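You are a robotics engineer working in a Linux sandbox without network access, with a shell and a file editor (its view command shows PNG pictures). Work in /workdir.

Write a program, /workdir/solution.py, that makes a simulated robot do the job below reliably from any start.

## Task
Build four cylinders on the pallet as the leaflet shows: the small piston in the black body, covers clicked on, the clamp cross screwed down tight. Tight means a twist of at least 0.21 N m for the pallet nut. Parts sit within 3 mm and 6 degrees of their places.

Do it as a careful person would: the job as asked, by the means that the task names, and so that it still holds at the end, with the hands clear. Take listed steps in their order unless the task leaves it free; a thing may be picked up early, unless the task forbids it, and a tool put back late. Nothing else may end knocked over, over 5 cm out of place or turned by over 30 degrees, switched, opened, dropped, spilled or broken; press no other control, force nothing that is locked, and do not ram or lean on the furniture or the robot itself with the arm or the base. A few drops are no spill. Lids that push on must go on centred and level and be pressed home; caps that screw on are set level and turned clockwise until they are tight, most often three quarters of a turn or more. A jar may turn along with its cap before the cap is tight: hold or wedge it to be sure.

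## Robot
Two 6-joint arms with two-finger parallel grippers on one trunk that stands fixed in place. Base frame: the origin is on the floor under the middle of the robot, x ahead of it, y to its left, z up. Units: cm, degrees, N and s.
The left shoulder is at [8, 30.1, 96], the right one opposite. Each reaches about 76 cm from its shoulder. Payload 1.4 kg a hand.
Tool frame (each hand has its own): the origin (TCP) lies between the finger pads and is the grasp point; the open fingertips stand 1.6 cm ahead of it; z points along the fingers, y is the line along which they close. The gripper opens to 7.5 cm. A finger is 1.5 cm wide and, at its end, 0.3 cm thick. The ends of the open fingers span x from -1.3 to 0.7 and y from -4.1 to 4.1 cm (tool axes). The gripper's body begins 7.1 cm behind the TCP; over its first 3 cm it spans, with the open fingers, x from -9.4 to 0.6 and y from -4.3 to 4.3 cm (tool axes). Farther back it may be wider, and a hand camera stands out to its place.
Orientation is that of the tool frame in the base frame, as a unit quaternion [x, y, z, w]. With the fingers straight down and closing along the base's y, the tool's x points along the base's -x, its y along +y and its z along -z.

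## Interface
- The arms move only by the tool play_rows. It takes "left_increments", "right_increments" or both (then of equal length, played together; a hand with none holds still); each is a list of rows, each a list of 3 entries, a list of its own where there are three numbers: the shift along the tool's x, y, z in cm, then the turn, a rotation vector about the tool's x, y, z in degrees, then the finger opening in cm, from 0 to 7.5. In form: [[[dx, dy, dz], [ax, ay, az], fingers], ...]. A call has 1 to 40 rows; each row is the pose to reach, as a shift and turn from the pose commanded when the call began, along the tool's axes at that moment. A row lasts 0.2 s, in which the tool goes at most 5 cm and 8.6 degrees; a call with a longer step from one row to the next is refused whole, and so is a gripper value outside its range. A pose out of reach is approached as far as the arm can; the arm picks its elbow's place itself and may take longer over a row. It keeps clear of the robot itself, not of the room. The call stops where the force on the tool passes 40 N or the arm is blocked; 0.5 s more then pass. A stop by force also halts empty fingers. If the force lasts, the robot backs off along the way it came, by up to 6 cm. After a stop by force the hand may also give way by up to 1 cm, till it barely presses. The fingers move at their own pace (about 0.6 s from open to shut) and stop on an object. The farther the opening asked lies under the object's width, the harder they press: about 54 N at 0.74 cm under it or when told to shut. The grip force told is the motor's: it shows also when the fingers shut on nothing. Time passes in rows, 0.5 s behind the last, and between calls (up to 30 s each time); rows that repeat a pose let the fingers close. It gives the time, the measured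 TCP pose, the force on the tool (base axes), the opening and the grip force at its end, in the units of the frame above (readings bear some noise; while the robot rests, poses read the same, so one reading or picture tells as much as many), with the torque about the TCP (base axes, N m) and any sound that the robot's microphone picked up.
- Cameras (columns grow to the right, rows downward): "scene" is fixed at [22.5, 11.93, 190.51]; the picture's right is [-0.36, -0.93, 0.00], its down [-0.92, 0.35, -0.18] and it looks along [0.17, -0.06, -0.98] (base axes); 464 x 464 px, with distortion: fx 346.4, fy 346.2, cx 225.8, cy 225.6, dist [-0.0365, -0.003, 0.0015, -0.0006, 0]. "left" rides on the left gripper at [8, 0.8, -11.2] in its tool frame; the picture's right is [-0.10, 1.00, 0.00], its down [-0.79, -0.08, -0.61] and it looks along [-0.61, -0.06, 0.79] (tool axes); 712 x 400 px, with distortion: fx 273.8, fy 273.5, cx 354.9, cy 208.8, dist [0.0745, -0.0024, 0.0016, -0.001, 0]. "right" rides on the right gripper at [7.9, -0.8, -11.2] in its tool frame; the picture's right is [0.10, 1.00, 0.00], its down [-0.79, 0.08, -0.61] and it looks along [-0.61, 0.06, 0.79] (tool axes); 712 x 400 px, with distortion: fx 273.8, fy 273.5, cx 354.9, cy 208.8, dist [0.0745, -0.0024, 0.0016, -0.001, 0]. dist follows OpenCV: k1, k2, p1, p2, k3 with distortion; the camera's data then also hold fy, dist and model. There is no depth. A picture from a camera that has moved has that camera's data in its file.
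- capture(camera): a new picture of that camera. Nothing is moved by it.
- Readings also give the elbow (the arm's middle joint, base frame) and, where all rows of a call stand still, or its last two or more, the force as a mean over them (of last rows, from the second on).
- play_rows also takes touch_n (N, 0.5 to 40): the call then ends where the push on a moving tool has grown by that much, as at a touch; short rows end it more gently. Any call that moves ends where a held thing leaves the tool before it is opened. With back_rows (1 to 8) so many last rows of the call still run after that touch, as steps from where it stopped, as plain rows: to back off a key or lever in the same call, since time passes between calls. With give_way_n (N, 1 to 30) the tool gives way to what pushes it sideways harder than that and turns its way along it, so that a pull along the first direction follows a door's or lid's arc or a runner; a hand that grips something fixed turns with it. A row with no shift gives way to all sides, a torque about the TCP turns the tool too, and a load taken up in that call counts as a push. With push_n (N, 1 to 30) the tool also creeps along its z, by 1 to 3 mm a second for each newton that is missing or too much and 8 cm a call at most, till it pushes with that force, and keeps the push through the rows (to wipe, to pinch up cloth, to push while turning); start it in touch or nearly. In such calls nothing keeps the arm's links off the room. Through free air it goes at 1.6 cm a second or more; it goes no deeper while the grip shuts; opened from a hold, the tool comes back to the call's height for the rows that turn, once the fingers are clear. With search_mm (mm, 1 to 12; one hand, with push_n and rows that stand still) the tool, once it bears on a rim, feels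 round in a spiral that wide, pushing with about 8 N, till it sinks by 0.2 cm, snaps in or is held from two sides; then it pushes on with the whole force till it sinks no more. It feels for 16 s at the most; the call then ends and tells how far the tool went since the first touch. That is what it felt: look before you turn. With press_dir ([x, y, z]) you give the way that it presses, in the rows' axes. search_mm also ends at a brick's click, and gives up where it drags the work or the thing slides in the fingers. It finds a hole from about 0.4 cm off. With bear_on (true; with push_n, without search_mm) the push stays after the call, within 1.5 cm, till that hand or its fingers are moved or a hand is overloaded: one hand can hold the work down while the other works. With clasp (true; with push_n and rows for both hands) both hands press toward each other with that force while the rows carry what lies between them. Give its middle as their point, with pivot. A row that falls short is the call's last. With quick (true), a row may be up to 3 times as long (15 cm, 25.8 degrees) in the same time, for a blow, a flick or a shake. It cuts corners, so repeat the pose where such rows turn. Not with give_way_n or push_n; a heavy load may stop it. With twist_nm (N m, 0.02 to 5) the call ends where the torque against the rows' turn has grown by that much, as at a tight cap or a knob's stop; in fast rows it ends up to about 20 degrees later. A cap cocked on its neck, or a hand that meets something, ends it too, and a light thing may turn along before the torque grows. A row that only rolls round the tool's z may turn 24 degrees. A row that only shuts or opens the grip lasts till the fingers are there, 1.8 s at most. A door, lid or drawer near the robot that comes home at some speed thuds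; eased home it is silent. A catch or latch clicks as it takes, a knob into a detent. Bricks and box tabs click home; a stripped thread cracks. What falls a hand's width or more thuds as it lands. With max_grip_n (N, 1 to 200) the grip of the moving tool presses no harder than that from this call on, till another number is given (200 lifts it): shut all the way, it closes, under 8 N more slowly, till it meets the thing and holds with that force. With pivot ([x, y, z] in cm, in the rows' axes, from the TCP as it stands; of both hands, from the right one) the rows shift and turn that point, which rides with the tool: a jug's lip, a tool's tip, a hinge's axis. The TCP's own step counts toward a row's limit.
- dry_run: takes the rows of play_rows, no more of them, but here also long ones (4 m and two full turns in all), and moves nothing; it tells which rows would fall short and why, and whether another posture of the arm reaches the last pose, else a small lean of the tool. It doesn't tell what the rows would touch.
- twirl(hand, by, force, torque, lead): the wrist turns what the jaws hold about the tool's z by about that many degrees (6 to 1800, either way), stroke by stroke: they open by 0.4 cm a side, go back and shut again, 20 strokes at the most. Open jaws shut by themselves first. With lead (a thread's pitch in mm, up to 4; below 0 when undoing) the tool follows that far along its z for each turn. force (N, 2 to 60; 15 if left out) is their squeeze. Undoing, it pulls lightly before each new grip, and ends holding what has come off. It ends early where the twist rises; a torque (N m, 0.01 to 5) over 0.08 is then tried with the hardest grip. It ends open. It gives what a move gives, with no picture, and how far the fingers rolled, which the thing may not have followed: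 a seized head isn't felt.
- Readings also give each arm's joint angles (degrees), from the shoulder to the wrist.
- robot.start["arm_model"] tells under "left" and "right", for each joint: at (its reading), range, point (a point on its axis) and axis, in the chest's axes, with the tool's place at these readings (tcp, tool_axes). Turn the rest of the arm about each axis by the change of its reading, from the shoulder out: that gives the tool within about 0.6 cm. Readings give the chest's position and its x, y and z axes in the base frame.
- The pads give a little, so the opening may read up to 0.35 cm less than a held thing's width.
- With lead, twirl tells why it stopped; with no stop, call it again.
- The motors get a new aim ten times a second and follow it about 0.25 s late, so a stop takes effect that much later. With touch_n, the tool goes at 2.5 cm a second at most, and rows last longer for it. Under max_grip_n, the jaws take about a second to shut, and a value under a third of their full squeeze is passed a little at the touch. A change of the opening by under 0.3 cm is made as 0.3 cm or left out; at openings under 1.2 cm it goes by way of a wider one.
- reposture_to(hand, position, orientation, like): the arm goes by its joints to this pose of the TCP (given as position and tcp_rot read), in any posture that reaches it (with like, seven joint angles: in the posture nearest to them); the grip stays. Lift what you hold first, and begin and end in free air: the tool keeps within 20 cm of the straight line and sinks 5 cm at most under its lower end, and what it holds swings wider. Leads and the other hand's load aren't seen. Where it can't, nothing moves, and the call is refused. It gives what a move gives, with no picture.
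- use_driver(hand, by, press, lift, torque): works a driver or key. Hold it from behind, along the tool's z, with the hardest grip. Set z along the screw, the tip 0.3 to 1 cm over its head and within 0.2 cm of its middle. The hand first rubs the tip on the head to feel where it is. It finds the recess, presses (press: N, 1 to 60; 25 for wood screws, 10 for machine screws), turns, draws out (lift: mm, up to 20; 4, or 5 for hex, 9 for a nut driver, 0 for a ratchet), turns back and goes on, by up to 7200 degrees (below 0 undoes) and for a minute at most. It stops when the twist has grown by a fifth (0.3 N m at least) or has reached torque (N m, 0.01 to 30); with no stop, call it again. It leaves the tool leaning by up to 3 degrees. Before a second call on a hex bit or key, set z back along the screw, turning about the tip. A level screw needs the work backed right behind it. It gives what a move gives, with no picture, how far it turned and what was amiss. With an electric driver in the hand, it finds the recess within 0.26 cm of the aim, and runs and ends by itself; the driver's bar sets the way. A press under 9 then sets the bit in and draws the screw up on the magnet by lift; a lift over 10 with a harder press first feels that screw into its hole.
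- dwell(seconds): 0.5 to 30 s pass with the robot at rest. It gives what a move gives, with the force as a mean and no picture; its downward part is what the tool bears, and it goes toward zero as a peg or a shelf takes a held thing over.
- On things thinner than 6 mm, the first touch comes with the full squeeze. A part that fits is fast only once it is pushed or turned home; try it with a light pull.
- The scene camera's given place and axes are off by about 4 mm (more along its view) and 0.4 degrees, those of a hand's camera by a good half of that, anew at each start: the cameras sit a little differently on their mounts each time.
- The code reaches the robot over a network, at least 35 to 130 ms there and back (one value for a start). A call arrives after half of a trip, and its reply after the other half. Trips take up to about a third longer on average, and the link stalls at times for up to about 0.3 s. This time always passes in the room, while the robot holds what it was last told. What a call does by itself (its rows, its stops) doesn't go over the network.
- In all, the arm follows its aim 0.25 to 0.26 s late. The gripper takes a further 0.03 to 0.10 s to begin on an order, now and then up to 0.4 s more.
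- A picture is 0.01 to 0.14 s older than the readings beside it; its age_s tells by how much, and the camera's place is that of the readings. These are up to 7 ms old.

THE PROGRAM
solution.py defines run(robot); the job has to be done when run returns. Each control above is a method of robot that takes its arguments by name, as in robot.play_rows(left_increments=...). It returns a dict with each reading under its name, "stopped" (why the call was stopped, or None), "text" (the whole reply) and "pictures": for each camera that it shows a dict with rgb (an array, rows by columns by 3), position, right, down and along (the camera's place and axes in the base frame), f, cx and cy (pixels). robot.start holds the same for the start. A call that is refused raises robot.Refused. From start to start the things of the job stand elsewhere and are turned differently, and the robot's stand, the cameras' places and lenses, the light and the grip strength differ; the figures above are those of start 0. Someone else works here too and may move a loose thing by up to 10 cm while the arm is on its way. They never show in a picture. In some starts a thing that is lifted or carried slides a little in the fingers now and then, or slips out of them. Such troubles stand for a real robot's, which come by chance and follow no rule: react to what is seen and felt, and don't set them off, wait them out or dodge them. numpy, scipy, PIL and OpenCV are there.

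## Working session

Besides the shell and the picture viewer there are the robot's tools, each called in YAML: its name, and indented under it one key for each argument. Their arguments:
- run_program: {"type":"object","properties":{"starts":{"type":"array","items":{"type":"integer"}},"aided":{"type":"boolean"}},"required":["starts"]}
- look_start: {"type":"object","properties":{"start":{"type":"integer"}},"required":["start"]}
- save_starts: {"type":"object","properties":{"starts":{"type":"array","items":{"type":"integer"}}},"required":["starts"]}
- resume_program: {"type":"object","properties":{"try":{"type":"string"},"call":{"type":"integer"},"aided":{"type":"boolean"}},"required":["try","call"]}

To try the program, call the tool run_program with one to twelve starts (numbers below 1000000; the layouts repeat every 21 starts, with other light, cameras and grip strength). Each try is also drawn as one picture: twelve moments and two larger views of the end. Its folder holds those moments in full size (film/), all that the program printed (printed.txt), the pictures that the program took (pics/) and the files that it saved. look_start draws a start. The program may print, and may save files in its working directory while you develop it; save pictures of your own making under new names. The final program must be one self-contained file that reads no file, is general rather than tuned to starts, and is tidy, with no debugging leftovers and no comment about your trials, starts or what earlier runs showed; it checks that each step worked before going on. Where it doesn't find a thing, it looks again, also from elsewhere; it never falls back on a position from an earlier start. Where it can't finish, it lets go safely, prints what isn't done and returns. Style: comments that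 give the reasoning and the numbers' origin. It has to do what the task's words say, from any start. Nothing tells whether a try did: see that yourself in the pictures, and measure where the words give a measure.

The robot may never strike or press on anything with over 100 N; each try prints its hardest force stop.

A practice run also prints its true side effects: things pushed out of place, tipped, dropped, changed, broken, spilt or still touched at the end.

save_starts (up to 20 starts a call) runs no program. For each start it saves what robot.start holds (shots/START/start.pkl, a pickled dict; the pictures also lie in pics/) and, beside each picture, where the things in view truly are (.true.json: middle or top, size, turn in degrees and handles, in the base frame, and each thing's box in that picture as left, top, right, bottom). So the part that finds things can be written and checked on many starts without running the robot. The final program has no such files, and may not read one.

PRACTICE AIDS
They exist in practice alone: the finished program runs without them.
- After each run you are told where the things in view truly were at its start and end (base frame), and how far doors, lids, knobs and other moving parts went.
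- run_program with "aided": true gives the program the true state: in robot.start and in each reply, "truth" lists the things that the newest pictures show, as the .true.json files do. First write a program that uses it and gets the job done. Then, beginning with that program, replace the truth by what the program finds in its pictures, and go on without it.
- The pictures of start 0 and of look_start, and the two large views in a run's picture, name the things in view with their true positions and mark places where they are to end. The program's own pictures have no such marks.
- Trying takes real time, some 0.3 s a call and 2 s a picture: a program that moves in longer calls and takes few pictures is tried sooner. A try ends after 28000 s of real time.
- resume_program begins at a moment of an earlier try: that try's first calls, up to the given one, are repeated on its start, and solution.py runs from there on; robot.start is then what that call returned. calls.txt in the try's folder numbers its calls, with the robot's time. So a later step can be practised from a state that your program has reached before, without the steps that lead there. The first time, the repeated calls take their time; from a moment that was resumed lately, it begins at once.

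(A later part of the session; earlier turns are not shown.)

```bash
cd /workdir && cat src/s00_head.py src/s10_geom.py src/s20_shape.py src/s30_parts.py
```

```text
import copy
import itertools
import re

import cv2
import numpy as np
from scipy.linalg import block_diag
from scipy.spatial import ConvexHull
from scipy.spatial.transform import Rotation

# ---------------------------------------------------------------- poses
# A pose is a 4 x 4 matrix, in cm.  Angles are in degrees unless a name says otherwise.

UP = np.array([0.0, 0.0, 1.0])
inv = np.linalg.inv
norm = np.linalg.norm


def turn(vector):
    return cv2.Rodrigues(np.radians(np.array(vector, float)))[0]


def turn_of(matrix):
    return np.degrees(Rotation.from_matrix(matrix[:3, :3]).as_rotvec())


def pose(place=(0, 0, 0), axes=np.eye(3)):
    out = np.eye(4)
    out[:3, :3], out[:3, 3] = axes, place
    return out


def step_pose(step):
    """The pose for six numbers: a shift and a rotation vector."""
    return pose(step[:3], turn(step[3:]))


def step_of(at):
    return np.r_[at[:3, 3], turn_of(at)]


def upright(x, y, z, yaw=0.0):
    return pose((x, y, z), turn([0, 0, yaw]))


def moved(at, by):
    return pose(at[:3, 3] + by, at[:3, :3])


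def carry(at, points):
    return np.asarray(points, float) @ at[:3, :3].T + at[:3, 3]


def yaw_of(at):
    return np.degrees(np.arctan2(at[1, 0], at[0, 0]))


def wrap(angle, period=360.0):
    return (angle + period / 2) % period - period / 2


def unit(v):
    return v / np.maximum(norm(v, axis=-1, keepdims=True), 1e-12)


def lean_of(at):
    return np.degrees(np.arccos(np.clip(at[2, 2], -1, 1)))


def leaning(at):
    """The turn that takes the vertical straight to the pose's z."""
    return turn(unit(np.cross(UP, at[:3, 2])) * lean_of(at))


def ring(radius, z, count, first=0.0, last=None):
    """Points on a level circle, or on its arc between two angles."""
    a = np.radians(np.linspace(first, first + 360, count, endpoint=False) if last is None else np.linspace(first, last, count))
    return np.c_[radius * np.cos(a), radius * np.sin(a), np.full(count, z)]


def rings(radius, *heights):
    return np.concatenate([ring(radius, z, 8) for z in heights])


# ---------------------------------------------------------------- solids

(VOID, WOOD, PLATE, WHITE, RED, BLACK, SILVER, BLUE, ORANGE, YELLOW, BRASS, STEEL, HOLE, COIL, FINGER) = range(15)
METALS = (STEEL, COIL, SILVER)
# Colours (R, G, B) as the hand cameras show them where the bench top is WOOD.
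COLOUR = np.array([(90, 90, 95), (158, 128, 88), (62, 66, 74), (168, 165, 158), (135, 28, 38), (36, 35, 37),
                   (130, 128, 128), (45, 85, 150), (195, 70, 42), (175, 135, 30), (135, 90, 30), (120, 112, 108),
                   (45, 42, 40), (115, 108, 102), (42, 41, 40)], np.float32)


class Shape:
    """A solid made of turned profiles and convex blocks, in its own frame."""

    def __init__(self):
        self.lathes, self.blocks, self.lines = [], [], []

    def lathe(self, stuff, profile, at=(0.0, 0.0)):
        self.lathes.append((stuff, np.array(profile, float), np.array([at[0], at[1], 0.0])))
        return self

    def block(self, stuff, corners):
        self.blocks.append((stuff, np.unique(ConvexHull(corners).equations.round(6), axis=0)))
        return self

    def slab(self, stuff, outline, low, high):
        for z in (low, high):
            ring = np.c_[outline, np.full(len(outline), z)]
            self.lines += [(a, b) for a, b in zip(ring, np.roll(ring, 1, 0)) if norm(a - b) > 1]
        return self.block(stuff, [(x, y, z) for x, y in outline for z in (low, high)])

    def edges(self, eye, gap):
        """Points along all rims and outlines as seen from eye, gap radians apart: place, direction, edge number."""
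        found, lines = [], [(a, b, 1000 + i) for i, (a, b) in enumerate(self.lines)]
        for i, (_, profile, at) in enumerate(self.lathes):
            d = eye - at
            step = gap * norm(d - UP * profile[:, 1].mean())
            for j, (r, z) in enumerate(profile):
                if r > 0 and (j == 0 or (r, z) != tuple(profile[0])):
                    n = int(np.clip(2 * np.pi * r / step, 8, 90))
                    a = (np.arange(n) + 0.5) * 2 * np.pi / n
                    c, s = np.cos(a), np.sin(a)
                    found.append((np.c_[r * c, r * s, 0 * a + z] + at, np.c_[-s, c, 0 * a], np.full(n, 40 * i + j)))
            for j, ((r, z0), (r1, z1)) in enumerate(zip(profile[:-1], profile[1:])):
                if 0 < r == r1 < norm(d[:2]) and z1 - z0 > 0.25:
                    for side in (-1, 1):
                        a = np.arctan2(d[1], d[0]) + side * np.arccos(r / norm(d[:2]))
                        foot = at + (r + 0.002) * np.array([np.cos(a), np.sin(a), 0])
                        lines.append((foot + UP * z0, foot + UP * z1, 40 * i + 20 + j))
        for a, b, number in lines:
            n = int(np.clip(norm(b - a) / (gap * norm(eye - (a + b) / 2)), 1, 70))
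            share = (np.arange(n)[:, None] + 1) / (n + 1)
            found.append((a + share * (b - a), np.tile(unit(b - a), (n, 1)), np.full(n, number)))
        return [np.concatenate(column) for column in zip(*found)]

    def hit(self, eye, rays):
        """First hit of each ray: its distance (in ray lengths), the stuff and the surface's normal."""
        best = np.full(len(rays), np.inf)
        stuffs, normals = np.zeros(len(rays), int), np.zeros((len(rays), 3))

        def keep(index, t, stuff, normal):
            nearer = t < best[index]
            index = index[nearer]
            best[index], stuffs[index], normals[index] = t[nearer], stuff, normal[nearer]

        square = (rays ** 2).sum(1)
        with np.errstate(all="ignore"):
            for stuff, profile, at in self.lathes:
                o = eye - at
                low, high = profile[:, 1].min(), profile[:, 1].max()
                c = o - UP * (low + high) / 2
                index = np.flatnonzero(c @ c - (rays @ c) ** 2 / square
                                       < profile[:, 0].max() ** 2 + (high - low) ** 2 / 4 + 1e-3)
                if not len(index):
                    continue
                d = rays[index]
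                (r0, z0), (r1, z1) = profile[:-1].T, profile[1:].T
                flat = z0 == z1
                slope = np.where(flat, 0, (r1 - r0) / (z1 - z0))
                a, b, dz = r0 + slope * (o[2] - z0), slope * d[:, 2:], d[:, 2:]
                dd, od = (d[:, :2] ** 2).sum(1)[:, None], (d[:, :2] @ o[:2])[:, None]
                qa, qb = dd - b * b, od - a * b
                root = np.sqrt(qb * qb - qa * (o[:2] @ o[:2] - a * a))
                t = np.full(root.shape, np.inf)
                for sign in (-1, 1):
                    s = (-qb + sign * root) / qa
                    z = o[2] + s * dz
                    t = np.where((s > 0) & (s < t) & ((z - z0) * (z - z1) <= 0), s, t)
                s = (z0 - o[2]) / dz
                rr = o[:2] @ o[:2] + 2 * s * od + s * s * dd
                t = np.where(flat, np.where((s > 0) & ((rr - r0 * r0) * (rr - r1 * r1) <= 0), s, np.inf), t)
                j = t.argmin(1)
                t = t[np.arange(len(t)), j]
                out = unit(o[:2] + d[:, :2] * np.where(np.isfinite(t), t, 0)[:, None])
                keep(index, t, stuff, unit(np.c_[out * (z1 - z0)[j, None], (r0 - r1)[j]]))
            for stuff, planes in self.blocks:
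                along = rays @ planes[:, :3].T
                t = -(planes[:, :3] @ eye + planes[:, 3]) / along
                entry = np.where(along < 0, t, -np.inf)
                j = entry.argmax(1)
                enter = entry.max(1)
                index = np.flatnonzero((enter > 0) & (enter <= np.where(along >= 0, t, np.inf).min(1)))
                keep(index, enter[index], stuff, planes[j[index], :3])
        return best, stuffs, normals


def cast(things, rays):
    """First hit of camera rays on things, each a (shape, pose in the camera's frame): depth, stuff, normal, which."""
    depth, stuff = np.full(len(rays), 1e4), np.zeros(len(rays), int)
    normal, which = np.zeros((len(rays), 3)), np.full(len(rays), -1)
    for i, (shape, at) in enumerate(things):
        axes = at[:3, :3]
        t, s, n = shape.hit(-at[:3, 3] @ axes, rays @ axes)
        nearer = t < depth
        depth[nearer], stuff[nearer], normal[nearer], which[nearer] = t[nearer], s[nearer], n[nearer] @ axes.T, i
    return depth, stuff, normal, which


def rounded(half_x, half_y, radius):
    return np.array([(sx * (half_x - radius) + radius * np.cos(a), sy * (half_y - radius) + radius * np.sin(a))
                     for k, (sx, sy) in enumerate(((1, 1), (-1, 1), (-1, -1), (1, -1)))
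                     for a in np.radians(90 * k + np.array([0, 45, 90]))])


# ---------------------------------------------------------------- the parts
# Sizes are measured from hand-camera pictures.  Each part's frame has its origin in the middle of its underside.

TABLE_Z = 74.0
BASE_TOP = 1.0
DECK = 0.8
BODY_TOP = 3.18
BORE_FLOOR = 0.4
HEAD_TOP = 0.72
PLUG = 0.52
COVER_TOP = 1.39
HUB_TOP = 2.2
SHOULDER = 4.95
POST_TOP = 8.1
PINS = ((6.6, 0.0), (-6.6, 0.0))
# The pallet's x points to its large hole.  The leaflet wants each body in the ring of its own colour.
NESTS = (((3.4, 3.4), BLACK), ((3.4, -3.4), RED), ((-3.4, -3.4), SILVER), ((-3.4, 3.4), RED))
# The lowest edge of a standing part shows this far above the surface that it stands on.
FOOT = 0.03


class Kind:
    """One sort of part.

    columns: upright cylinders (x, y, radius, top) that contain it.
    grip: its width between the fingers, and the usual and the greatest height of the lowest finger corner over its underside.
    press: the opening at which both fingertips stand on it, and the height of the face that they stand on.
    period: the turn that leaves it looking the same; 0 for a round part.
    """

    def __init__(self, name, count, shape, columns, grip=(0, 0, 0), press=None, period=0):
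        self.name, self.count, self.shape, self.period = name, count, shape, period
        self.columns = np.array(columns, float)
        (self.width, *self.finger_heights), self.press = grip, press
        self.radius = (norm(self.columns[:, :2], axis=1) + self.columns[:, 2]).max()
        self.height = self.columns[:, 3].max()
        self.rims = np.concatenate([ring(r, z, 12) + at for _, profile, at in shape.lathes for r, z in profile if r]
                                   + [np.array(line) for line in shape.lines])
        self.probes, self.around, self.leans, self.rights, self.core = [], None, (), 0, []

    def shows(self, around, *probes):
        """What tells it in a picture: points of bare wood round it, and groups of points with their colour."""
        self.around, self.probes = np.array(around, float), [(colour, np.array(at, float)) for colour, at in probes]
        return self

    def falls(self, leans, rights, *core):
        """The leans at which it may come to rest after a fall, and groups of points inside it with their colour.  Let go
        at a lean of up to rights, it stands up by itself; that is some way short of where it would topple."""
        self.leans, self.rights, self.core = leans, rights, [(colour, np.array(at, float)) for colour, at in core]
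        return self

    def lowest(self, at):
        return carry(at, self.rims)[:, 2].min()

    def fallen(self, at):
        """Whether a part at this pose does anything but stand on the bench."""
        return np.radians(lean_of(at)) * self.radius > 0.3 or at[2, 3] > TABLE_Z + 0.45


def plate_columns(half_x, half_y, top):
    """A rectangle, filled with columns that stand out of it by 0.3 cm at most."""
    return [(x, y, 1.3, top) for x in np.linspace(1 - half_x, half_x - 1, int(half_x) + 2)
            for y in np.linspace(1 - half_y, half_y - 1, int(half_y) + 2)]


def frame_points(half_x, half_y, z):
    return [(x * half_x, y * half_y, z) for x in (-1, -0.5, 0, 0.5, 1) for y in (-1, -0.4, 0.4, 1) if 1 in (abs(x), abs(y))]


def near_side(radius):
    """Bench points round the foot of a round part, on the side of the camera (its +x)."""
    return ring(radius, 0, 9, -100, 100)


def make_pins():
    shape = Shape()
    for at, r in zip(PINS, (0.595, 0.395)):
        shape.lathe(STEEL, [(r, BASE_TOP), (r, 2.22), (r - 0.16, 2.51), (0, 2.51)], at)
    return shape


def make_plate(shape):
    return shape.slab(PLATE, rounded(10.0, 7.2, 0.2), FOOT, BASE_TOP)


def make_base():
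    shape = make_plate(make_pins())
    for x in (-9.2, 9.2):
        for y in (-6.4, 6.4):
            shape.lathe(STEEL, [(0.38, 1.21), (0, 1.21)], (x, y))
    columns = plate_columns(10.0, 7.2, 1.2) + [(x, y, 0.6, 2.5) for x, y in PINS]
    return Kind("base plate", 1, shape, columns, period=360).shows(
        frame_points(12.2, 9.2, 0), ("dark grey", frame_points(8.2, 5.6, 1) + frame_points(4, 3, 1)))


def make_pallet():
    shape = Shape().slab(WHITE, rounded(7.91, 6.2, 0.5), FOOT, DECK)
    for at, stuff in NESTS:
        shape.lathe(stuff, [(2.45, DECK), (2.45, 1.56), (2.18, 1.56), (2.06, 1.44), (2.06, DECK)], at)
    for at, r in zip(PINS, (0.645, 0.445)):
        shape.lathe(HOLE, [(r, DECK + 0.005), (0, DECK + 0.005)], at)
    shape.lathe(SILVER, [(0.8, DECK), (0.8, SHOULDER), (0.4, SHOULDER), (0.4, 7.8), (0.295, POST_TOP), (0, POST_TOP)])
    columns = (plate_columns(7.9, 6.2, DECK) + [(x, y, 2.45, 1.56) for (x, y), _ in NESTS]
               + [(0, 0, 0.8, SHOULDER), (0, 0, 0.4, POST_TOP)])
    white = [(x, y, DECK) for (x, y), _ in NESTS] + [(0, 4.5, DECK), (0, -4.5, DECK)]
    red = np.concatenate([ring(2.25, 1.2, 8) + (*at, 0) for at, stuff in NESTS if stuff == RED])
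    kind = Kind("pallet", 1, shape, columns, (1.6, 2.2, 3.8), (2.8, DECK), 360)
    kind.shows(frame_points(9.2, 7.5, 0), ("white", white), ("not wood", frame_points(7.0, 5.3, DECK)))
    return kind.falls((0, 9), 0, ("white", white + frame_points(7.0, 5.3, DECK)), ("near red", red))


def make_body(name, count, stuff, top, wall, anywhere):
    bore = 0.995 if stuff == BLACK else 1.295
    shape = Shape().lathe(stuff, [(0, FOOT), (1.98, FOOT), (1.98, BODY_TOP), (1.61, BODY_TOP), (1.61, 2.72),
                                  (bore + 0.19, 2.72), (bore, 2.53), (bore, BORE_FLOOR), (0, BORE_FLOOR)])
    beside = np.r_[ring(2.7, BODY_TOP, 2, 90), ring(2.7, 2.0, 2, 90)]
    kind = Kind(name, count, shape, [(0, 0, 2.0, 3.2)], (4.0, 1.1, 2.2), (3.3, BODY_TOP))
    kind.shows(near_side(2.7), (top, np.r_[ring(1.7, BODY_TOP, 10), ring(0.8, BODY_TOP, 3)]), (wall, ring(1.7, 0.8, 7, -70, 70)),
               ("not " + (top if stuff == SILVER else wall), beside))
    return kind.falls((0, 25, 55, 90, 180), 36, (anywhere, rings(1.75, 0.25, 1.6, 2.95)))


def make_piston(name, count, head, radius, rod, colours, *probes):
    shape = Shape().lathe(head, [(0, FOOT), (radius, FOOT), (radius, HEAD_TOP), (0, HEAD_TOP)])
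    shape.lathe(rod, [(0.495, HEAD_TOP), (0.495, 4.46), (0.365, 4.6), (0, 4.6)])
    columns = [(0, 0, radius, HEAD_TOP), (0, 0, 0.5, 4.6)]
    kind = Kind(name, count, shape, columns, (1.0, 3.15, 3.55), (0, 4.6)).shows(near_side(radius + 0.6), *probes)
    return kind.falls((0, 25, 60, 80, 98, 115), 15, *zip(colours, (rings(radius - 0.1, 0.1, 0.6), rings(0.35, 1.5, 2.5, 3.5, 4.4))))


def make_cross():
    shape = Shape().lathe(ORANGE, [(0.46, FOOT), (1.29, FOOT), (1.29, HUB_TOP), (0.46, HUB_TOP), (0.46, FOOT)])
    columns, spots, gaps = [(0, 0, 1.3, HUB_TOP)], [], []
    for (x, y), _ in NESTS:
        shape.lathe(ORANGE, [(0.735, FOOT), (1.29, FOOT), (1.29, 0.6), (0.735, 0.6), (0.735, FOOT)], (x, y))
        out, across = unit(np.array([x, y])), unit(np.array([-y, x]))
        arm = [out * a + across * b for a, b in ((1, -0.585), (3.9, -0.585), (3.9, 0.585), (1, 0.585))]
        shape.slab(ORANGE, np.array(arm), FOOT, 0.6)
        columns += [(x, y, 1.3, 0.6)] + [(*(out * a), 0.7, 0.6) for a in (1.6, 2.4, 3.2)]
        spots += [(*(out * a + across * b), 0.4) for a, b in ((2.0, 0), (3.4, 0), (4.8, 1.0), (4.8, -1.0), (5.8, 0))]
        gaps += [(*(out * 6.9), 0), (*(out + across) * 2.9, 0)]
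    kind = Kind("clamp cross", 1, shape, columns, (2.6, 0.8, 1.3), (1.7, HUB_TOP), 90)
    return kind.shows(gaps, ("orange", spots)).falls((0, 12), 0, ("orange", spots))


BASE, PALLET, CROSS = make_base(), make_pallet(), make_cross()
# Under a lamp the black body's top shines as brightly as the silver one's.  Only their walls tell them apart.
BODIES = {RED: make_body("red body", 2, RED, "red", "red", "red"),
          BLACK: make_body("black body", 1, BLACK, "colourless", "coal", "black"),
          SILVER: make_body("silver body", 1, SILVER, "grey", "mirror", "metal")}
LARGE_PISTON = make_piston("large piston", 3, BLACK, 1.245, STEEL, ("black or seal", "metal"),
                           ("black", ring(0.9, 0.6, 9, -130, 130)), ("not black", ring(1.6, 2.6, 2, 90)))
SMALL_PISTON = make_piston("small piston", 1, BRASS, 0.94, BRASS, ("brass or seal", "brass or seal"),
                           ("brass", np.r_[ring(0.6, 0.5, 4, -100, 100), np.outer((1.5, 2.2, 2.9, 3.6, 4.2), UP)]),
                           ("not brass", np.r_[ring(1.1, 2.8, 2, 90), ring(1.1, 3.6, 2, 90)]))

SPRING = Kind("spring", 4, Shape().lathe(COIL, [(0, FOOT), (0.8, FOOT), (0.8, 1.48), (0, 1.48)]), [(0, 0, 0.8, 1.6)], (1.6, 0.35, 0.6))
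SPRING.shows(np.r_[near_side(1.35), ring(1.35, 1.2, 2, 90), [(-1.4, 0, 1.6)]],
             ("steel", np.r_[ring(0.6, 0.35, 4, -90, 90), ring(0.6, 0.8, 4, 45), ring(0.6, 1.3, 6)]))
SPRING.falls((0, 90), 30, ("steel", rings(0.6, 0.25, 0.75, 1.25)))

COVER = Kind("cover", 4, Shape().lathe(BLUE, [(0.535, FOOT), (1.53, FOOT), (1.53, PLUG), (1.975, PLUG), (1.975, COVER_TOP),
                                              (0.535, COVER_TOP), (0.535, FOOT)]),
             [(0, 0, 2.0, 1.4)], (4.0, 0.62, 0.62), (2.5, COVER_TOP))
COVER.shows(near_side(2.6), ("blue", np.r_[ring(1.65, 1.3, 10), ring(1.0, 1.4, 4)]))
COVER.falls((0, 22, 90, 158, 180), 72, ("blue", np.r_[rings(1.75, 0.7, 1.2), rings(1.3, 0.2)]))

NUT = Kind("nut", 1, Shape().lathe(YELLOW, [(0.43, FOOT), (0.98, FOOT), (0.98, 0.35), (0.745, 0.35), (0.745, 1.45), (1.57, 1.45),
                                            (1.57, 2.6), (0.43, 2.6), (0.43, FOOT)]), [(0, 0, 1.6, 2.6)], (3.2, 1.0, 1.6))
NUT.shows(near_side(2.1), ("yellow", np.r_[ring(1.25, 2.5, 10), ring(1.3, 1.7, 3, -60, 60)]))
NUT.falls((0, 25, 68, 90, 180), 22, ("yellow", np.r_[rings(1.35, 1.65, 2.4), rings(0.7, 0.2)]))

# Large and plain things come first, so that their pieces aren't taken for small ones.
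KINDS = [BASE, PALLET, CROSS, COVER, *BODIES.values(), NUT, LARGE_PISTON, SMALL_PISTON, SPRING]
PIN_PAIR, BARE_PLATE = make_pins(), make_plate(Shape())
# Only the pallet is heavy enough to bend the arm (N).
PALLET_WEIGHT = 2.0
TABLE = Shape().block(WOOD, [(x, y, z) for x in (-200, 200) for y in (-200, 200) for z in (-3, 0)])
```

```bash
cd /workdir && cat src/s40_fit.py src/s45_hand.py src/s50_kin.py
```

```text
# ---------------------------------------------------------------- fitting solids to a picture


class Picture:
    """One camera picture, with its lens, and its colours scaled so that the bench top is WOOD."""

    def __init__(self, data, gain=None):
        self.focal, self.middle = np.array([data["f"], data["fy"]]), np.array([data["cx"], data["cy"]])
        self.lens = np.array(data["dist"], float)
        axes = np.array([data["right"], data["down"], data["along"]], float).T
        self.read = pose(data["position"], Rotation.from_matrix(axes).as_matrix())
        self.raw = data["rgb"]
        self.height, self.width = self.raw.shape[:2]
        # The wood is by far the largest thing of its hue: red over green over blue, by moderate steps.
        r, g, b = (cv2.blur(self.raw, (3, 3))[::3, ::3].reshape(-1, 3) + 1.0).T
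        wood = (r > 1.05 * g) & (r < 1.6 * g) & (g > 1.15 * b) & (g < 2.1 * b) & (r > 50)
        if wood.mean() > (0.02 if gain is None else 0.12):
            gain = COLOUR[WOOD] / [np.median(r[wood]), np.median(g[wood]), np.median(b[wood])]
        self.gain = np.ones(3, np.float32) if gain is None else np.float32(gain)
        self.expose(self.raw * self.gain)

    def expose(self, rgb):
        """A lens blurs light, not grey levels.  Only in light (about their square) does a blurred edge stay in place."""
        self.light = cv2.GaussianBlur(rgb ** 2, (0, 0), 0.6)
        self.rgb = np.sqrt(self.light)

    def project(self, points):
        x, y = np.moveaxis(points[..., :2] / np.maximum(points[..., 2:], 1e-3), -1, 0)
        k1, k2, p1, p2, _ = self.lens
        rr = x * x + y * y
        # Far outside the picture the lens polynomial folds back, so it is held at its value for r^2 = 4.
        held = np.minimum(rr, 4.0)
        k = 1 + k1 * held + k2 * held * held
        near = rr < 4.0
        bent = np.stack([x * k + near * (2 * p1 * x * y + p2 * (rr + 2 * x * x)),
                         y * k + near * (p1 * (rr + 2 * y * y) + 2 * p2 * x * y)], -1)
        return bent * self.focal + self.middle

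    def rays(self, pixels):
        pixels = np.asarray(pixels, float).reshape(-1, 2)
        rays = np.c_[(pixels - self.middle) / self.focal, np.ones(len(pixels))]
        for _ in range(5):
            rays[:, :2] += 0.85 * (pixels - self.project(rays)) / self.focal
        return rays

    def inside(self, pixels, margin=2):
        return ((pixels >= margin) & (pixels <= [self.width - 1 - margin, self.height - 1 - margin])).all(-1)

    def sample(self, image, pixels):
        flat = pixels.reshape(len(pixels), -1, 2).astype(np.float32)
        found = cv2.remap(image, flat[..., 0], flat[..., 1], cv2.INTER_CUBIC, borderMode=cv2.BORDER_REPLICATE)
        return found.reshape(pixels.shape[:-1] + image.shape[2:])

    def pull(self, points, normals):
        """How many pixels points move along their normals in the picture, per cm along the camera's axes."""
        here = self.project(points)
        return np.stack([((self.project(points + 1e-3 * e) - here) * normals).sum(1) for e in np.eye(3)], 1) * 1e3


def drift(before, after):
    """By how many pixels the scene has moved between two pictures.  The fingers and their load move with the camera."""
    a, b = [cv2.GaussianBlur(cv2.cvtColor(data["rgb"], cv2.COLOR_RGB2GRAY), (0, 0), 1.0) for data in (before, after)]
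    corners = cv2.goodFeaturesToTrack(a, 40, 0.05, 15, blockSize=11)
    if corners is None:
        return 0.0
    return float(np.percentile(norm(cv2.calcOpticalFlowPyrLK(a, b, corners, None)[0] - corners, axis=-1), 75))


def pixel_slopes(points, pull, frame):
    """The same for shifts and turns (degrees) of the points along and about the axes of frame."""
    return np.c_[pull @ frame[:3, :3], np.radians(np.cross(points - frame[:3, 3], pull) @ frame[:3, :3])]


def peaks(strength, steps):
    """Local maxima along each row, placed between the samples by a parabola: (places, heights), 0 high elsewhere."""
    before, at, after = strength[:, :-2], strength[:, 1:-1], strength[:, 2:]
    peak = (at >= before) & (at > after) & (before > 0) & (after > 0)
    return steps[1:-1] + (steps[1] - steps[0]) / 2 * (after - before) / np.maximum(2 * at - before - after, 1e-6) * peak, at * peak


class Edges:
    """The edges that the first `count` of things should show in a picture; poses are in the camera's frame."""

    def __init__(self, picture, things, count, gap=3.0, outline_only=False):
        self.picture = picture
        columns = []
        for i, (shape, at) in enumerate(things[:count]):
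            points, along, number = shape.edges(-at[:3, 3] @ at[:3, :3], gap / picture.focal[0])
            columns.append((points, carry(at, points), along @ at[:3, :3].T, number, np.full(len(points), i)))
        own, points, along, number, owner = [np.concatenate(column) for column in zip(*columns)]
        pixels = picture.project(points)
        way = picture.project(points + 0.01 * along) - pixels
        normal = unit(np.c_[-way[:, 1], way[:, 0]])
        index = np.flatnonzero(picture.inside(pixels, 3) & (points[:, 2] > 2))
        depth = cast(things, points[index] / points[index, 2:])[0]
        index = index[depth > points[index, 2] - 0.03]
        # What lies just to either side tells whether there is an edge at all, and between which colours.  A crease
        # within one colour is weak, and of use only where no change of colour lies within two pixels.
        sides = picture.rays(np.concatenate([pixels[index] + k * normal[index] for k in (-0.25, 0.25, -2, 2)]))
        depth, stuff, facing, which = [np.array(np.split(column, 4)) for column in cast(things, sides)]
        change = stuff[0] != stuff[1]
        crease = ((facing[2] * facing[3]).sum(1) < 0.5) | (abs(depth[0] - depth[1]) > 0.8)
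        crease &= ((facing[0] * facing[1]).sum(1) < 0.85) | (abs(depth[0] - depth[1]) > 0.8)
        keep = change | (crease & (stuff[2:] == stuff[0]).all(0) & (not outline_only))
        keep &= ~((stuff == FINGER) & (depth < points[index, 2] + 1.0)).any(0)
        stuff = stuff[:2]
        index, self.stuff, self.change = index[keep], stuff[:, keep], change[keep]
        self.own, self.points, self.number, self.owner = own[index], points[index], number[index], owner[index]
        self.pixels, self.normal = pixels[index], normal[index]
        step = COLOUR[self.stuff[1]] - COLOUR[self.stuff[0]]
        # Close under a part the white pallet lies in such deep shadow that it is the darker of the two.
        shaded = np.diff(COLOUR[self.stuff] * np.where(self.stuff == WHITE, 0.33, 1)[..., None], axis=0)[0]
        self.ways = unit(np.stack([step, np.where(norm(shaded, axis=1, keepdims=True) > 60, shaded, step)], 1))
        # Bare metal mirrors its surroundings, and like colours differ by shading only: such edges have no known sign.
        metal = np.isin(self.stuff, METALS).any(0)
        self.signed = (norm(step, axis=1) > np.where(metal, 110, 35)) & (self.stuff != VOID).all(0)
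        self.weight = np.where(self.signed, 1.0, np.where(self.change, 0.6, 0.3))

    def strength(self, slope):
        """How well colour slopes (edge, place, colour) agree with each edge."""
        size = norm(slope, axis=-1)
        along = (slope @ self.ways.transpose(0, 2, 1)).max(-1)
        return np.where(self.signed[:, None], size * np.clip(along / (size + 1e-6) / 0.7, 0, 1), size)

    def best_shift(self, reach):
        """The shift in the picture, up to reach pixels, that lays most of the edges on edges of the right kind."""
        step = 1 if reach <= 8 else 2
        rgb = cv2.GaussianBlur(self.picture.rgb, (0, 0), 0.6 * step)
        slopes = [cv2.Sobel(rgb, -1, dx, 1 - dx, scale=1 / 8) for dx in (1, 0)]
        span = np.arange(-(reach // step), reach // step + 1) * step
        shifts = np.stack(np.meshgrid(span, span), -1).reshape(-1, 2)
        shifts = shifts[norm(shifts, axis=1) <= reach]
        some = self.pick(np.flatnonzero(self.change)[::max(1, self.change.sum() // 250)])
        u, v = np.moveaxis(np.rint(some.pixels).astype(int)[:, None] + shifts, -1, 0)
        u, v = u.clip(0, self.picture.width - 1), v.clip(0, self.picture.height - 1)
        across = slopes[0][v, u] * some.normal[:, :1, None] + slopes[1][v, u] * some.normal[:, 1:, None]
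        along = slopes[1][v, u] * some.normal[:, :1, None] - slopes[0][v, u] * some.normal[:, 1:, None]
        s = np.maximum(some.strength(across) - 0.7 * norm(along, axis=-1), 0)
        score = some.weight @ (s / (s + 8.0)) * (1 - 0.15 * (norm(shifts, axis=1) / reach) ** 2)
        return shifts[score.argmax()].astype(float)

    def pick(self, index):
        out = copy.copy(self)
        for name, value in vars(self).items():
            if name != "picture":
                setattr(out, name, value[:, index] if name == "stuff" else value[index])
        return out

    def candidates(self, reach, shift):
        """Along each edge's normal: places (pixels from the edge) where the colour changes fastest, and how fast,
        in grey levels per pixel."""
        steps = np.arange(-reach - 1, reach + 1.01, 0.5)
        along = self.normal[:, ::-1] * [1, -1]
        line = (self.pixels + shift)[:, None] + steps[:, None] * self.normal[:, None]
        light = sum(self.picture.sample(self.picture.light, line + k * along[:, None]) for k in (-1.2, 0, 1.2)).clip(1) / 3
        slope = (light[:, 2:] - light[:, :-2]) / (2 * np.sqrt(light.mean(1, keepdims=True)))
        place, strength = peaks(self.strength(slope) * self.picture.inside(line[:, 1:-1], 1), steps[1:-1])
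        return place + (self.normal @ shift)[:, None], strength


class Fit:
    """Moves things (in the camera's frame) till their edges lie on the picture's.

    The unknowns are steps of six numbers: one of the whole room against the camera, then one of each thing in its
    own frame; `doubt` is their covariance.  `room` moves with the things and `hand` with the camera; these two only
    hide things or give them a background.
    """

    def __init__(self, picture, things, doubt, room=(), hand=(), reaches=(4, 2), search=0):
        count = len(things)
        prior = inv(doubt)
        self.state, self.doubt = np.zeros(len(prior)), doubt
        self.poses, motion = [at for _, at in things], np.eye(4)
        self.shares, self.counts, self.edges = np.zeros(count), np.zeros(count), None
        for stage, reach in enumerate(reaches):
            scene = [(shape, at) for (shape, _), at in zip(things, self.poses)]
            scene += [(shape, motion @ at) for shape, at in room] + list(hand)
            edges = Edges(picture, scene, count, gap=4.0 if reach > 4 else 3.0, outline_only=reach > 4)
            if edges.change.sum() < 6:
                return
            shift = edges.best_shift(search) if search and stage == 0 else np.zeros(2)
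            place, strength = edges.candidates(reach, shift)
            # Grain makes slopes of 2 or 3 grey levels; of two edges near each other the stronger is liked better.
            firm, liking = strength ** 2 / (strength ** 2 + 5.0 ** 2), strength / (strength + 15.0)
            rows, offset = np.arange(len(place)), edges.normal @ shift
            points, here = edges.points, np.zeros(len(place))
            for width in np.geomspace(0.7 * reach, max(0.5, 0.2 * reach), 5):
                j = (liking * np.exp(-0.5 * ((place - offset[:, None]) / (1.5 * width)) ** 2)).argmax(1)
                aim = place[rows, j]
                weight = edges.weight * firm[rows, j] / (1 + ((aim - offset) / width) ** 2) ** 2
                pull = picture.pull(points, edges.normal)
                slopes = np.zeros((len(points), len(prior)))
                slopes[:, :6] = pixel_slopes(points, pull, motion)
                for i, at in enumerate(self.poses):
                    own = edges.owner == i
                    slopes[own, 6 + 6 * i:12 + 6 * i] = pixel_slopes(points[own], pull[own], at)
                information = slopes.T @ (slopes * weight[:, None]) + prior
                self.state += np.linalg.solve(information, slopes.T @ (weight * (aim - here)) - prior @ self.state)
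                motion = step_pose(self.state[:6])
                self.poses = [motion @ at @ step_pose(self.state[6 + 6 * i:12 + 6 * i]) for i, (_, at) in enumerate(things)]
                stack = np.array(self.poses)[edges.owner]
                points = np.einsum("kij,kj->ki", stack[:, :3, :3], edges.own) + stack[:, :3, 3]
                offset = here = ((picture.project(points) - edges.pixels) * edges.normal).sum(1)
        self.edges, self.doubt = edges, inv(information)
        # An edge counts as found where a clear change of colour lies within a pixel of it.
        self.found = (abs(aim - here) < 1.0) & (strength[rows, j] > 4.0)
        worth = edges.weight * np.where(edges.change, 1.0, 0.5)
        self.counts = np.bincount(edges.owner, worth, count)
        self.shares = np.bincount(edges.owner, worth * self.found, count) / np.maximum(self.counts, 1e-6)


# ---------------------------------------------------------------- the hand
# Tool frame.  One finger at opening 0, level by level: z, its far edge's x, its inner and its outer face's y.

FINGER_LEVELS = ((1.4, -0.45, 0.0, 0.25), (-1.5, -2.7, 0.0, 0.7), (-5.2, -6.1, 0.2, 2.3), (-7.2, -9.0, 0.2, 2.7))
FINGER_NEAR = 0.72
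# Its outline as the hand's camera sees it: down the outer edge, along the tip and up the inner face's far edge.
FINGER_OUTLINE = np.array([(0.75, 2.13, -4.88), (0.75, 1.29, -2.88), (0.75, 0.68, -1.42), (0.75, 0.22, 1.14), (0.77, 0.0, 1.34),
                           (-0.3, -0.06, 1.25), (-1.82, -0.04, -0.38), (-3.33, 0.07, -2.08), (-4.78, 0.16, -3.68)])


def make_finger(side):
    """A finger's solid, 0.06 cm too large so that it masks safely."""
    shape = Shape()
    for pair in zip(FINGER_LEVELS[:-1], FINGER_LEVELS[1:]):
        shape.block(FINGER, [(x, side * y, z) for z, far, inner, outer in pair
                             for x in (FINGER_NEAR + 0.1, far) for y in (inner - 0.06, outer + 0.1)])
    return shape.block(FINGER, [(x, side * y, z) for x in (1.0, -9.0) for y in (-4.6, 2.9) for z in (-5.9, -7.6)])


FINGERS = {side: make_finger(side) for side in (1, -1)}
PALM = Shape().block(FINGER, [(x, y, z) for x in (-9.4, 1.2) for y in (-4.6, 4.6) for z in (-13.0, -6.6)])


def hand_solids(tool, opening):
    return [(PALM, tool)] + [(FINGERS[side], tool @ pose((0, side * opening / 2, 0))) for side in (1, -1)]


def fit_mount(pictures, mount, opening):
    """Where the camera truly sits in the tool frame, from the open fingers' outline in its pictures.

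    The given place is off by about 0.25 cm and 0.25 degrees.  The fingers stay put in the pictures while all else
    moves, so the brightest value of each pixel shows them dark on a light ground.
    """
    picture = pictures[0]
    light = np.max([p.light.mean(2) for p in pictures], 0)
    share = (np.arange(8)[:, None] + 0.5) / 8
    pieces = [(a + share * (b - a), np.tile(unit(b - a), (8, 1))) for a, b in zip(FINGER_OUTLINE[:-1], FINGER_OUTLINE[1:])
              if norm(b - a) > 0.5]
    own, along = [np.concatenate(column) for column in zip(*pieces)]
    side = np.repeat([1.0, -1.0], len(own))[:, None]
    own, along = [np.r_[v, v * [1, -1, 1]] for v in (own + [0, opening / 2, 0], along)]
    prior, state = np.diag(1 / np.repeat([0.25, 0.25], 3) ** 2), np.zeros(6)
    for reach in (16, 12, 8, 5, 3, 2, 2):
        tool = inv(mount) @ step_pose(state)
        points = carry(tool, own)
        pixels = picture.project(points)
        way = picture.project(carry(tool, own + 0.01 * along)) - pixels
        outward = unit(np.c_[-way[:, 1], way[:, 0]]) * side
        steps = np.arange(-reach - 1, reach + 1.01, 0.5)
        line = picture.sample(light, pixels[:, None] + steps[:, None] * outward[:, None])
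        place, strength = peaks((line[:, 2:] - line[:, :-2]).clip(0), steps[1:-1])
        j = (np.arange(len(place)), strength.argmax(1))
        weight = 4.0 * (strength[j] > 500) / (1 + (place[j] / (0.4 * reach)) ** 2)
        slopes = pixel_slopes(points, picture.pull(points, outward), tool)
        state += np.linalg.solve(slopes.T @ (slopes * weight[:, None]) + prior, slopes.T @ (weight * place[j]) - prior @ state)
    return inv(step_pose(state)) @ mount, float(np.mean((abs(place[j]) < 1) & (weight > 0)))


# ---------------------------------------------------------------- the arms' geometry
# Lengths are those of robot.start["arm_model"].  side is +1 for the left arm and -1 for the right one.

UPPER_ARM, FOREARM, FOREARM_BEND, WRIST_LINK = 26.4, 25.225, 13.76, 7.4
SHOULDER_OUT = 2.0
WRIST_TO_TCP = np.array([4.4, 0.0, 16.63])
# The joints' ranges, less a degree.
JOINT_LOW, JOINT_HIGH = np.array([-100, -80, 3, -87, 3, -117]), np.array([100, 100, 170, 87, 177, 117])


def root_of(side):
    return np.array([6.0, 30.0 * side, 96.0])


def orient(yaw, tilt):
    """Tool axes with the fingers closing on a level line, tipped up from straight down by tilt, toward yaw."""
    return turn([0, 0, yaw]) @ turn([0, -tilt, 0]) @ np.diag([-1.0, 1.0, -1.0])


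def joint_frames(side, q):
    """The frame behind each joint; the joints turn about their z, y, y, y, x and z."""
    links = (pose(root_of(side), turn([0, 0, -side * q[0]])), pose((SHOULDER_OUT, 0, 0), turn([0, q[1], 0])),
             pose((0, 0, UPPER_ARM), turn([0, q[2] - FOREARM_BEND, 0])), pose((0, 0, FOREARM), turn([0, q[3] + FOREARM_BEND, 0])),
             pose((0, 0, WRIST_LINK), turn([-side * (q[4] - 90), 0, 0])), pose((0, 0, 0), turn([0, 0, -side * q[5]])))
    return list(itertools.accumulate(links, np.matmul))


def tool_for(side, q):
    return joint_frames(side, q)[-1] @ pose(WRIST_TO_TCP)


def joints_for(side, at):
    """Joint angles for tool poses, and how far from the shoulder they put the wrist (cm).  Toward a pose out of reach
    the elbow stays 4 degrees short of straight."""
    x, z = at[..., :3, 0], at[..., :3, 2]
    w = at[..., :3, 3] - at[..., :3, :3] @ WRIST_TO_TCP - root_of(side)
    ahead = unit(w * [1, 1, 0])
    across = np.cross(UP, ahead)
    pitch = np.arctan2((z * ahead).sum(-1), -z[..., 2])
    r = norm(w[..., :2], axis=-1) - SHOULDER_OUT - WRIST_LINK * np.sin(pitch)
    h = w[..., 2] + WRIST_LINK * np.cos(pitch)
    stretch = np.hypot(r, h)
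    bend = np.arccos(np.clip((stretch ** 2 - UPPER_ARM ** 2 - FOREARM ** 2) / (2 * UPPER_ARM * FOREARM), -1, 0.9976))
    shoulder = np.arctan2(r, h) - np.arctan2(FOREARM * np.sin(bend), UPPER_ARM + FOREARM * np.cos(bend))
    unrolled = -(ahead * np.cos(pitch)[..., None] + UP * np.sin(pitch)[..., None])
    roll = np.arctan2((x * np.cross(z, unrolled)).sum(-1), (x * unrolled).sum(-1))
    q = np.degrees([-side * np.arctan2(w[..., 1], w[..., 0]), shoulder, bend, np.pi - pitch - shoulder - bend,
                    side * np.arcsin(np.clip((z * across).sum(-1), -1, 1)), -side * roll])
    return np.moveaxis(q, 0, -1) + [0, 0, FOREARM_BEND, -FOREARM_BEND, 90, 0], stretch


def within_ranges(side, at):
    """The pose, or one near it that the arm can take."""
    q, stretch = joints_for(side, at)
    return at if stretch < 51.59 and (JOINT_LOW <= q).all() and (q <= JOINT_HIGH).all() else tool_for(side, q.clip(JOINT_LOW, JOINT_HIGH))


class Errors:
    """Why a hand isn't where it is read: offsets of the joints, the arm's root and the tool, and sag under weight.

    The last six numbers take up what is left over in one posture; they fade as the arm leaves it.
    """

    SPREAD = np.r_[[1.5, 1.5, 1.5, 3.5, 3.5, 3.5], [0.6] * 3, [0.6] * 3, [0.25] * 3, [0.4] * 3, [0.6] * 3, [0.07] * 3, [0.12] * 3]
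    LOCAL = slice(21, 27)

    def __init__(self, side):
        self.side, self.values, self.posture = side, np.zeros(len(self.SPREAD)), np.zeros(6)

    def fading(self, q):
        return np.exp(-norm(q - self.posture) / 25.0)

    def parts(self, q, values):
        """The joints' offsets, and the poses in front of and behind the arm."""
        frames = joint_frames(self.side, q)
        # The shoulder, the elbow and the wrist sag by the level distance to the hand; 40 cm gives the stated number.
        levers = [(frames[5][:3, 3] + 8 * frames[5][:3, 2] - f[:3, 3]) @ frames[0][:3, 0] / 40 for f in frames[1:4]]
        root = pose(root_of(self.side))
        return (values[:6] + np.r_[0, values[18:21] * levers, 0, 0], root @ step_pose(values[6:12]) @ inv(root),
                step_pose(values[12:18] + values[self.LOCAL] * self.fading(q)))

    def true(self, read, values=None):
        q = joints_for(self.side, read)[0]
        offsets, front, back = self.parts(q, self.values if values is None else values)
        return front @ tool_for(self.side, q + offsets) @ inv(tool_for(self.side, q)) @ read @ back

    def read(self, true):
        """The reading at which the tool is truly at this pose, or as near to it as the arm's length allows."""
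        q = joints_for(self.side, true)[0]
        for _ in range(3):
            offsets, front, back = self.parts(q, self.values)
            q = joints_for(self.side, inv(front) @ true @ inv(back))[0] - offsets
        return tool_for(self.side, q)
```

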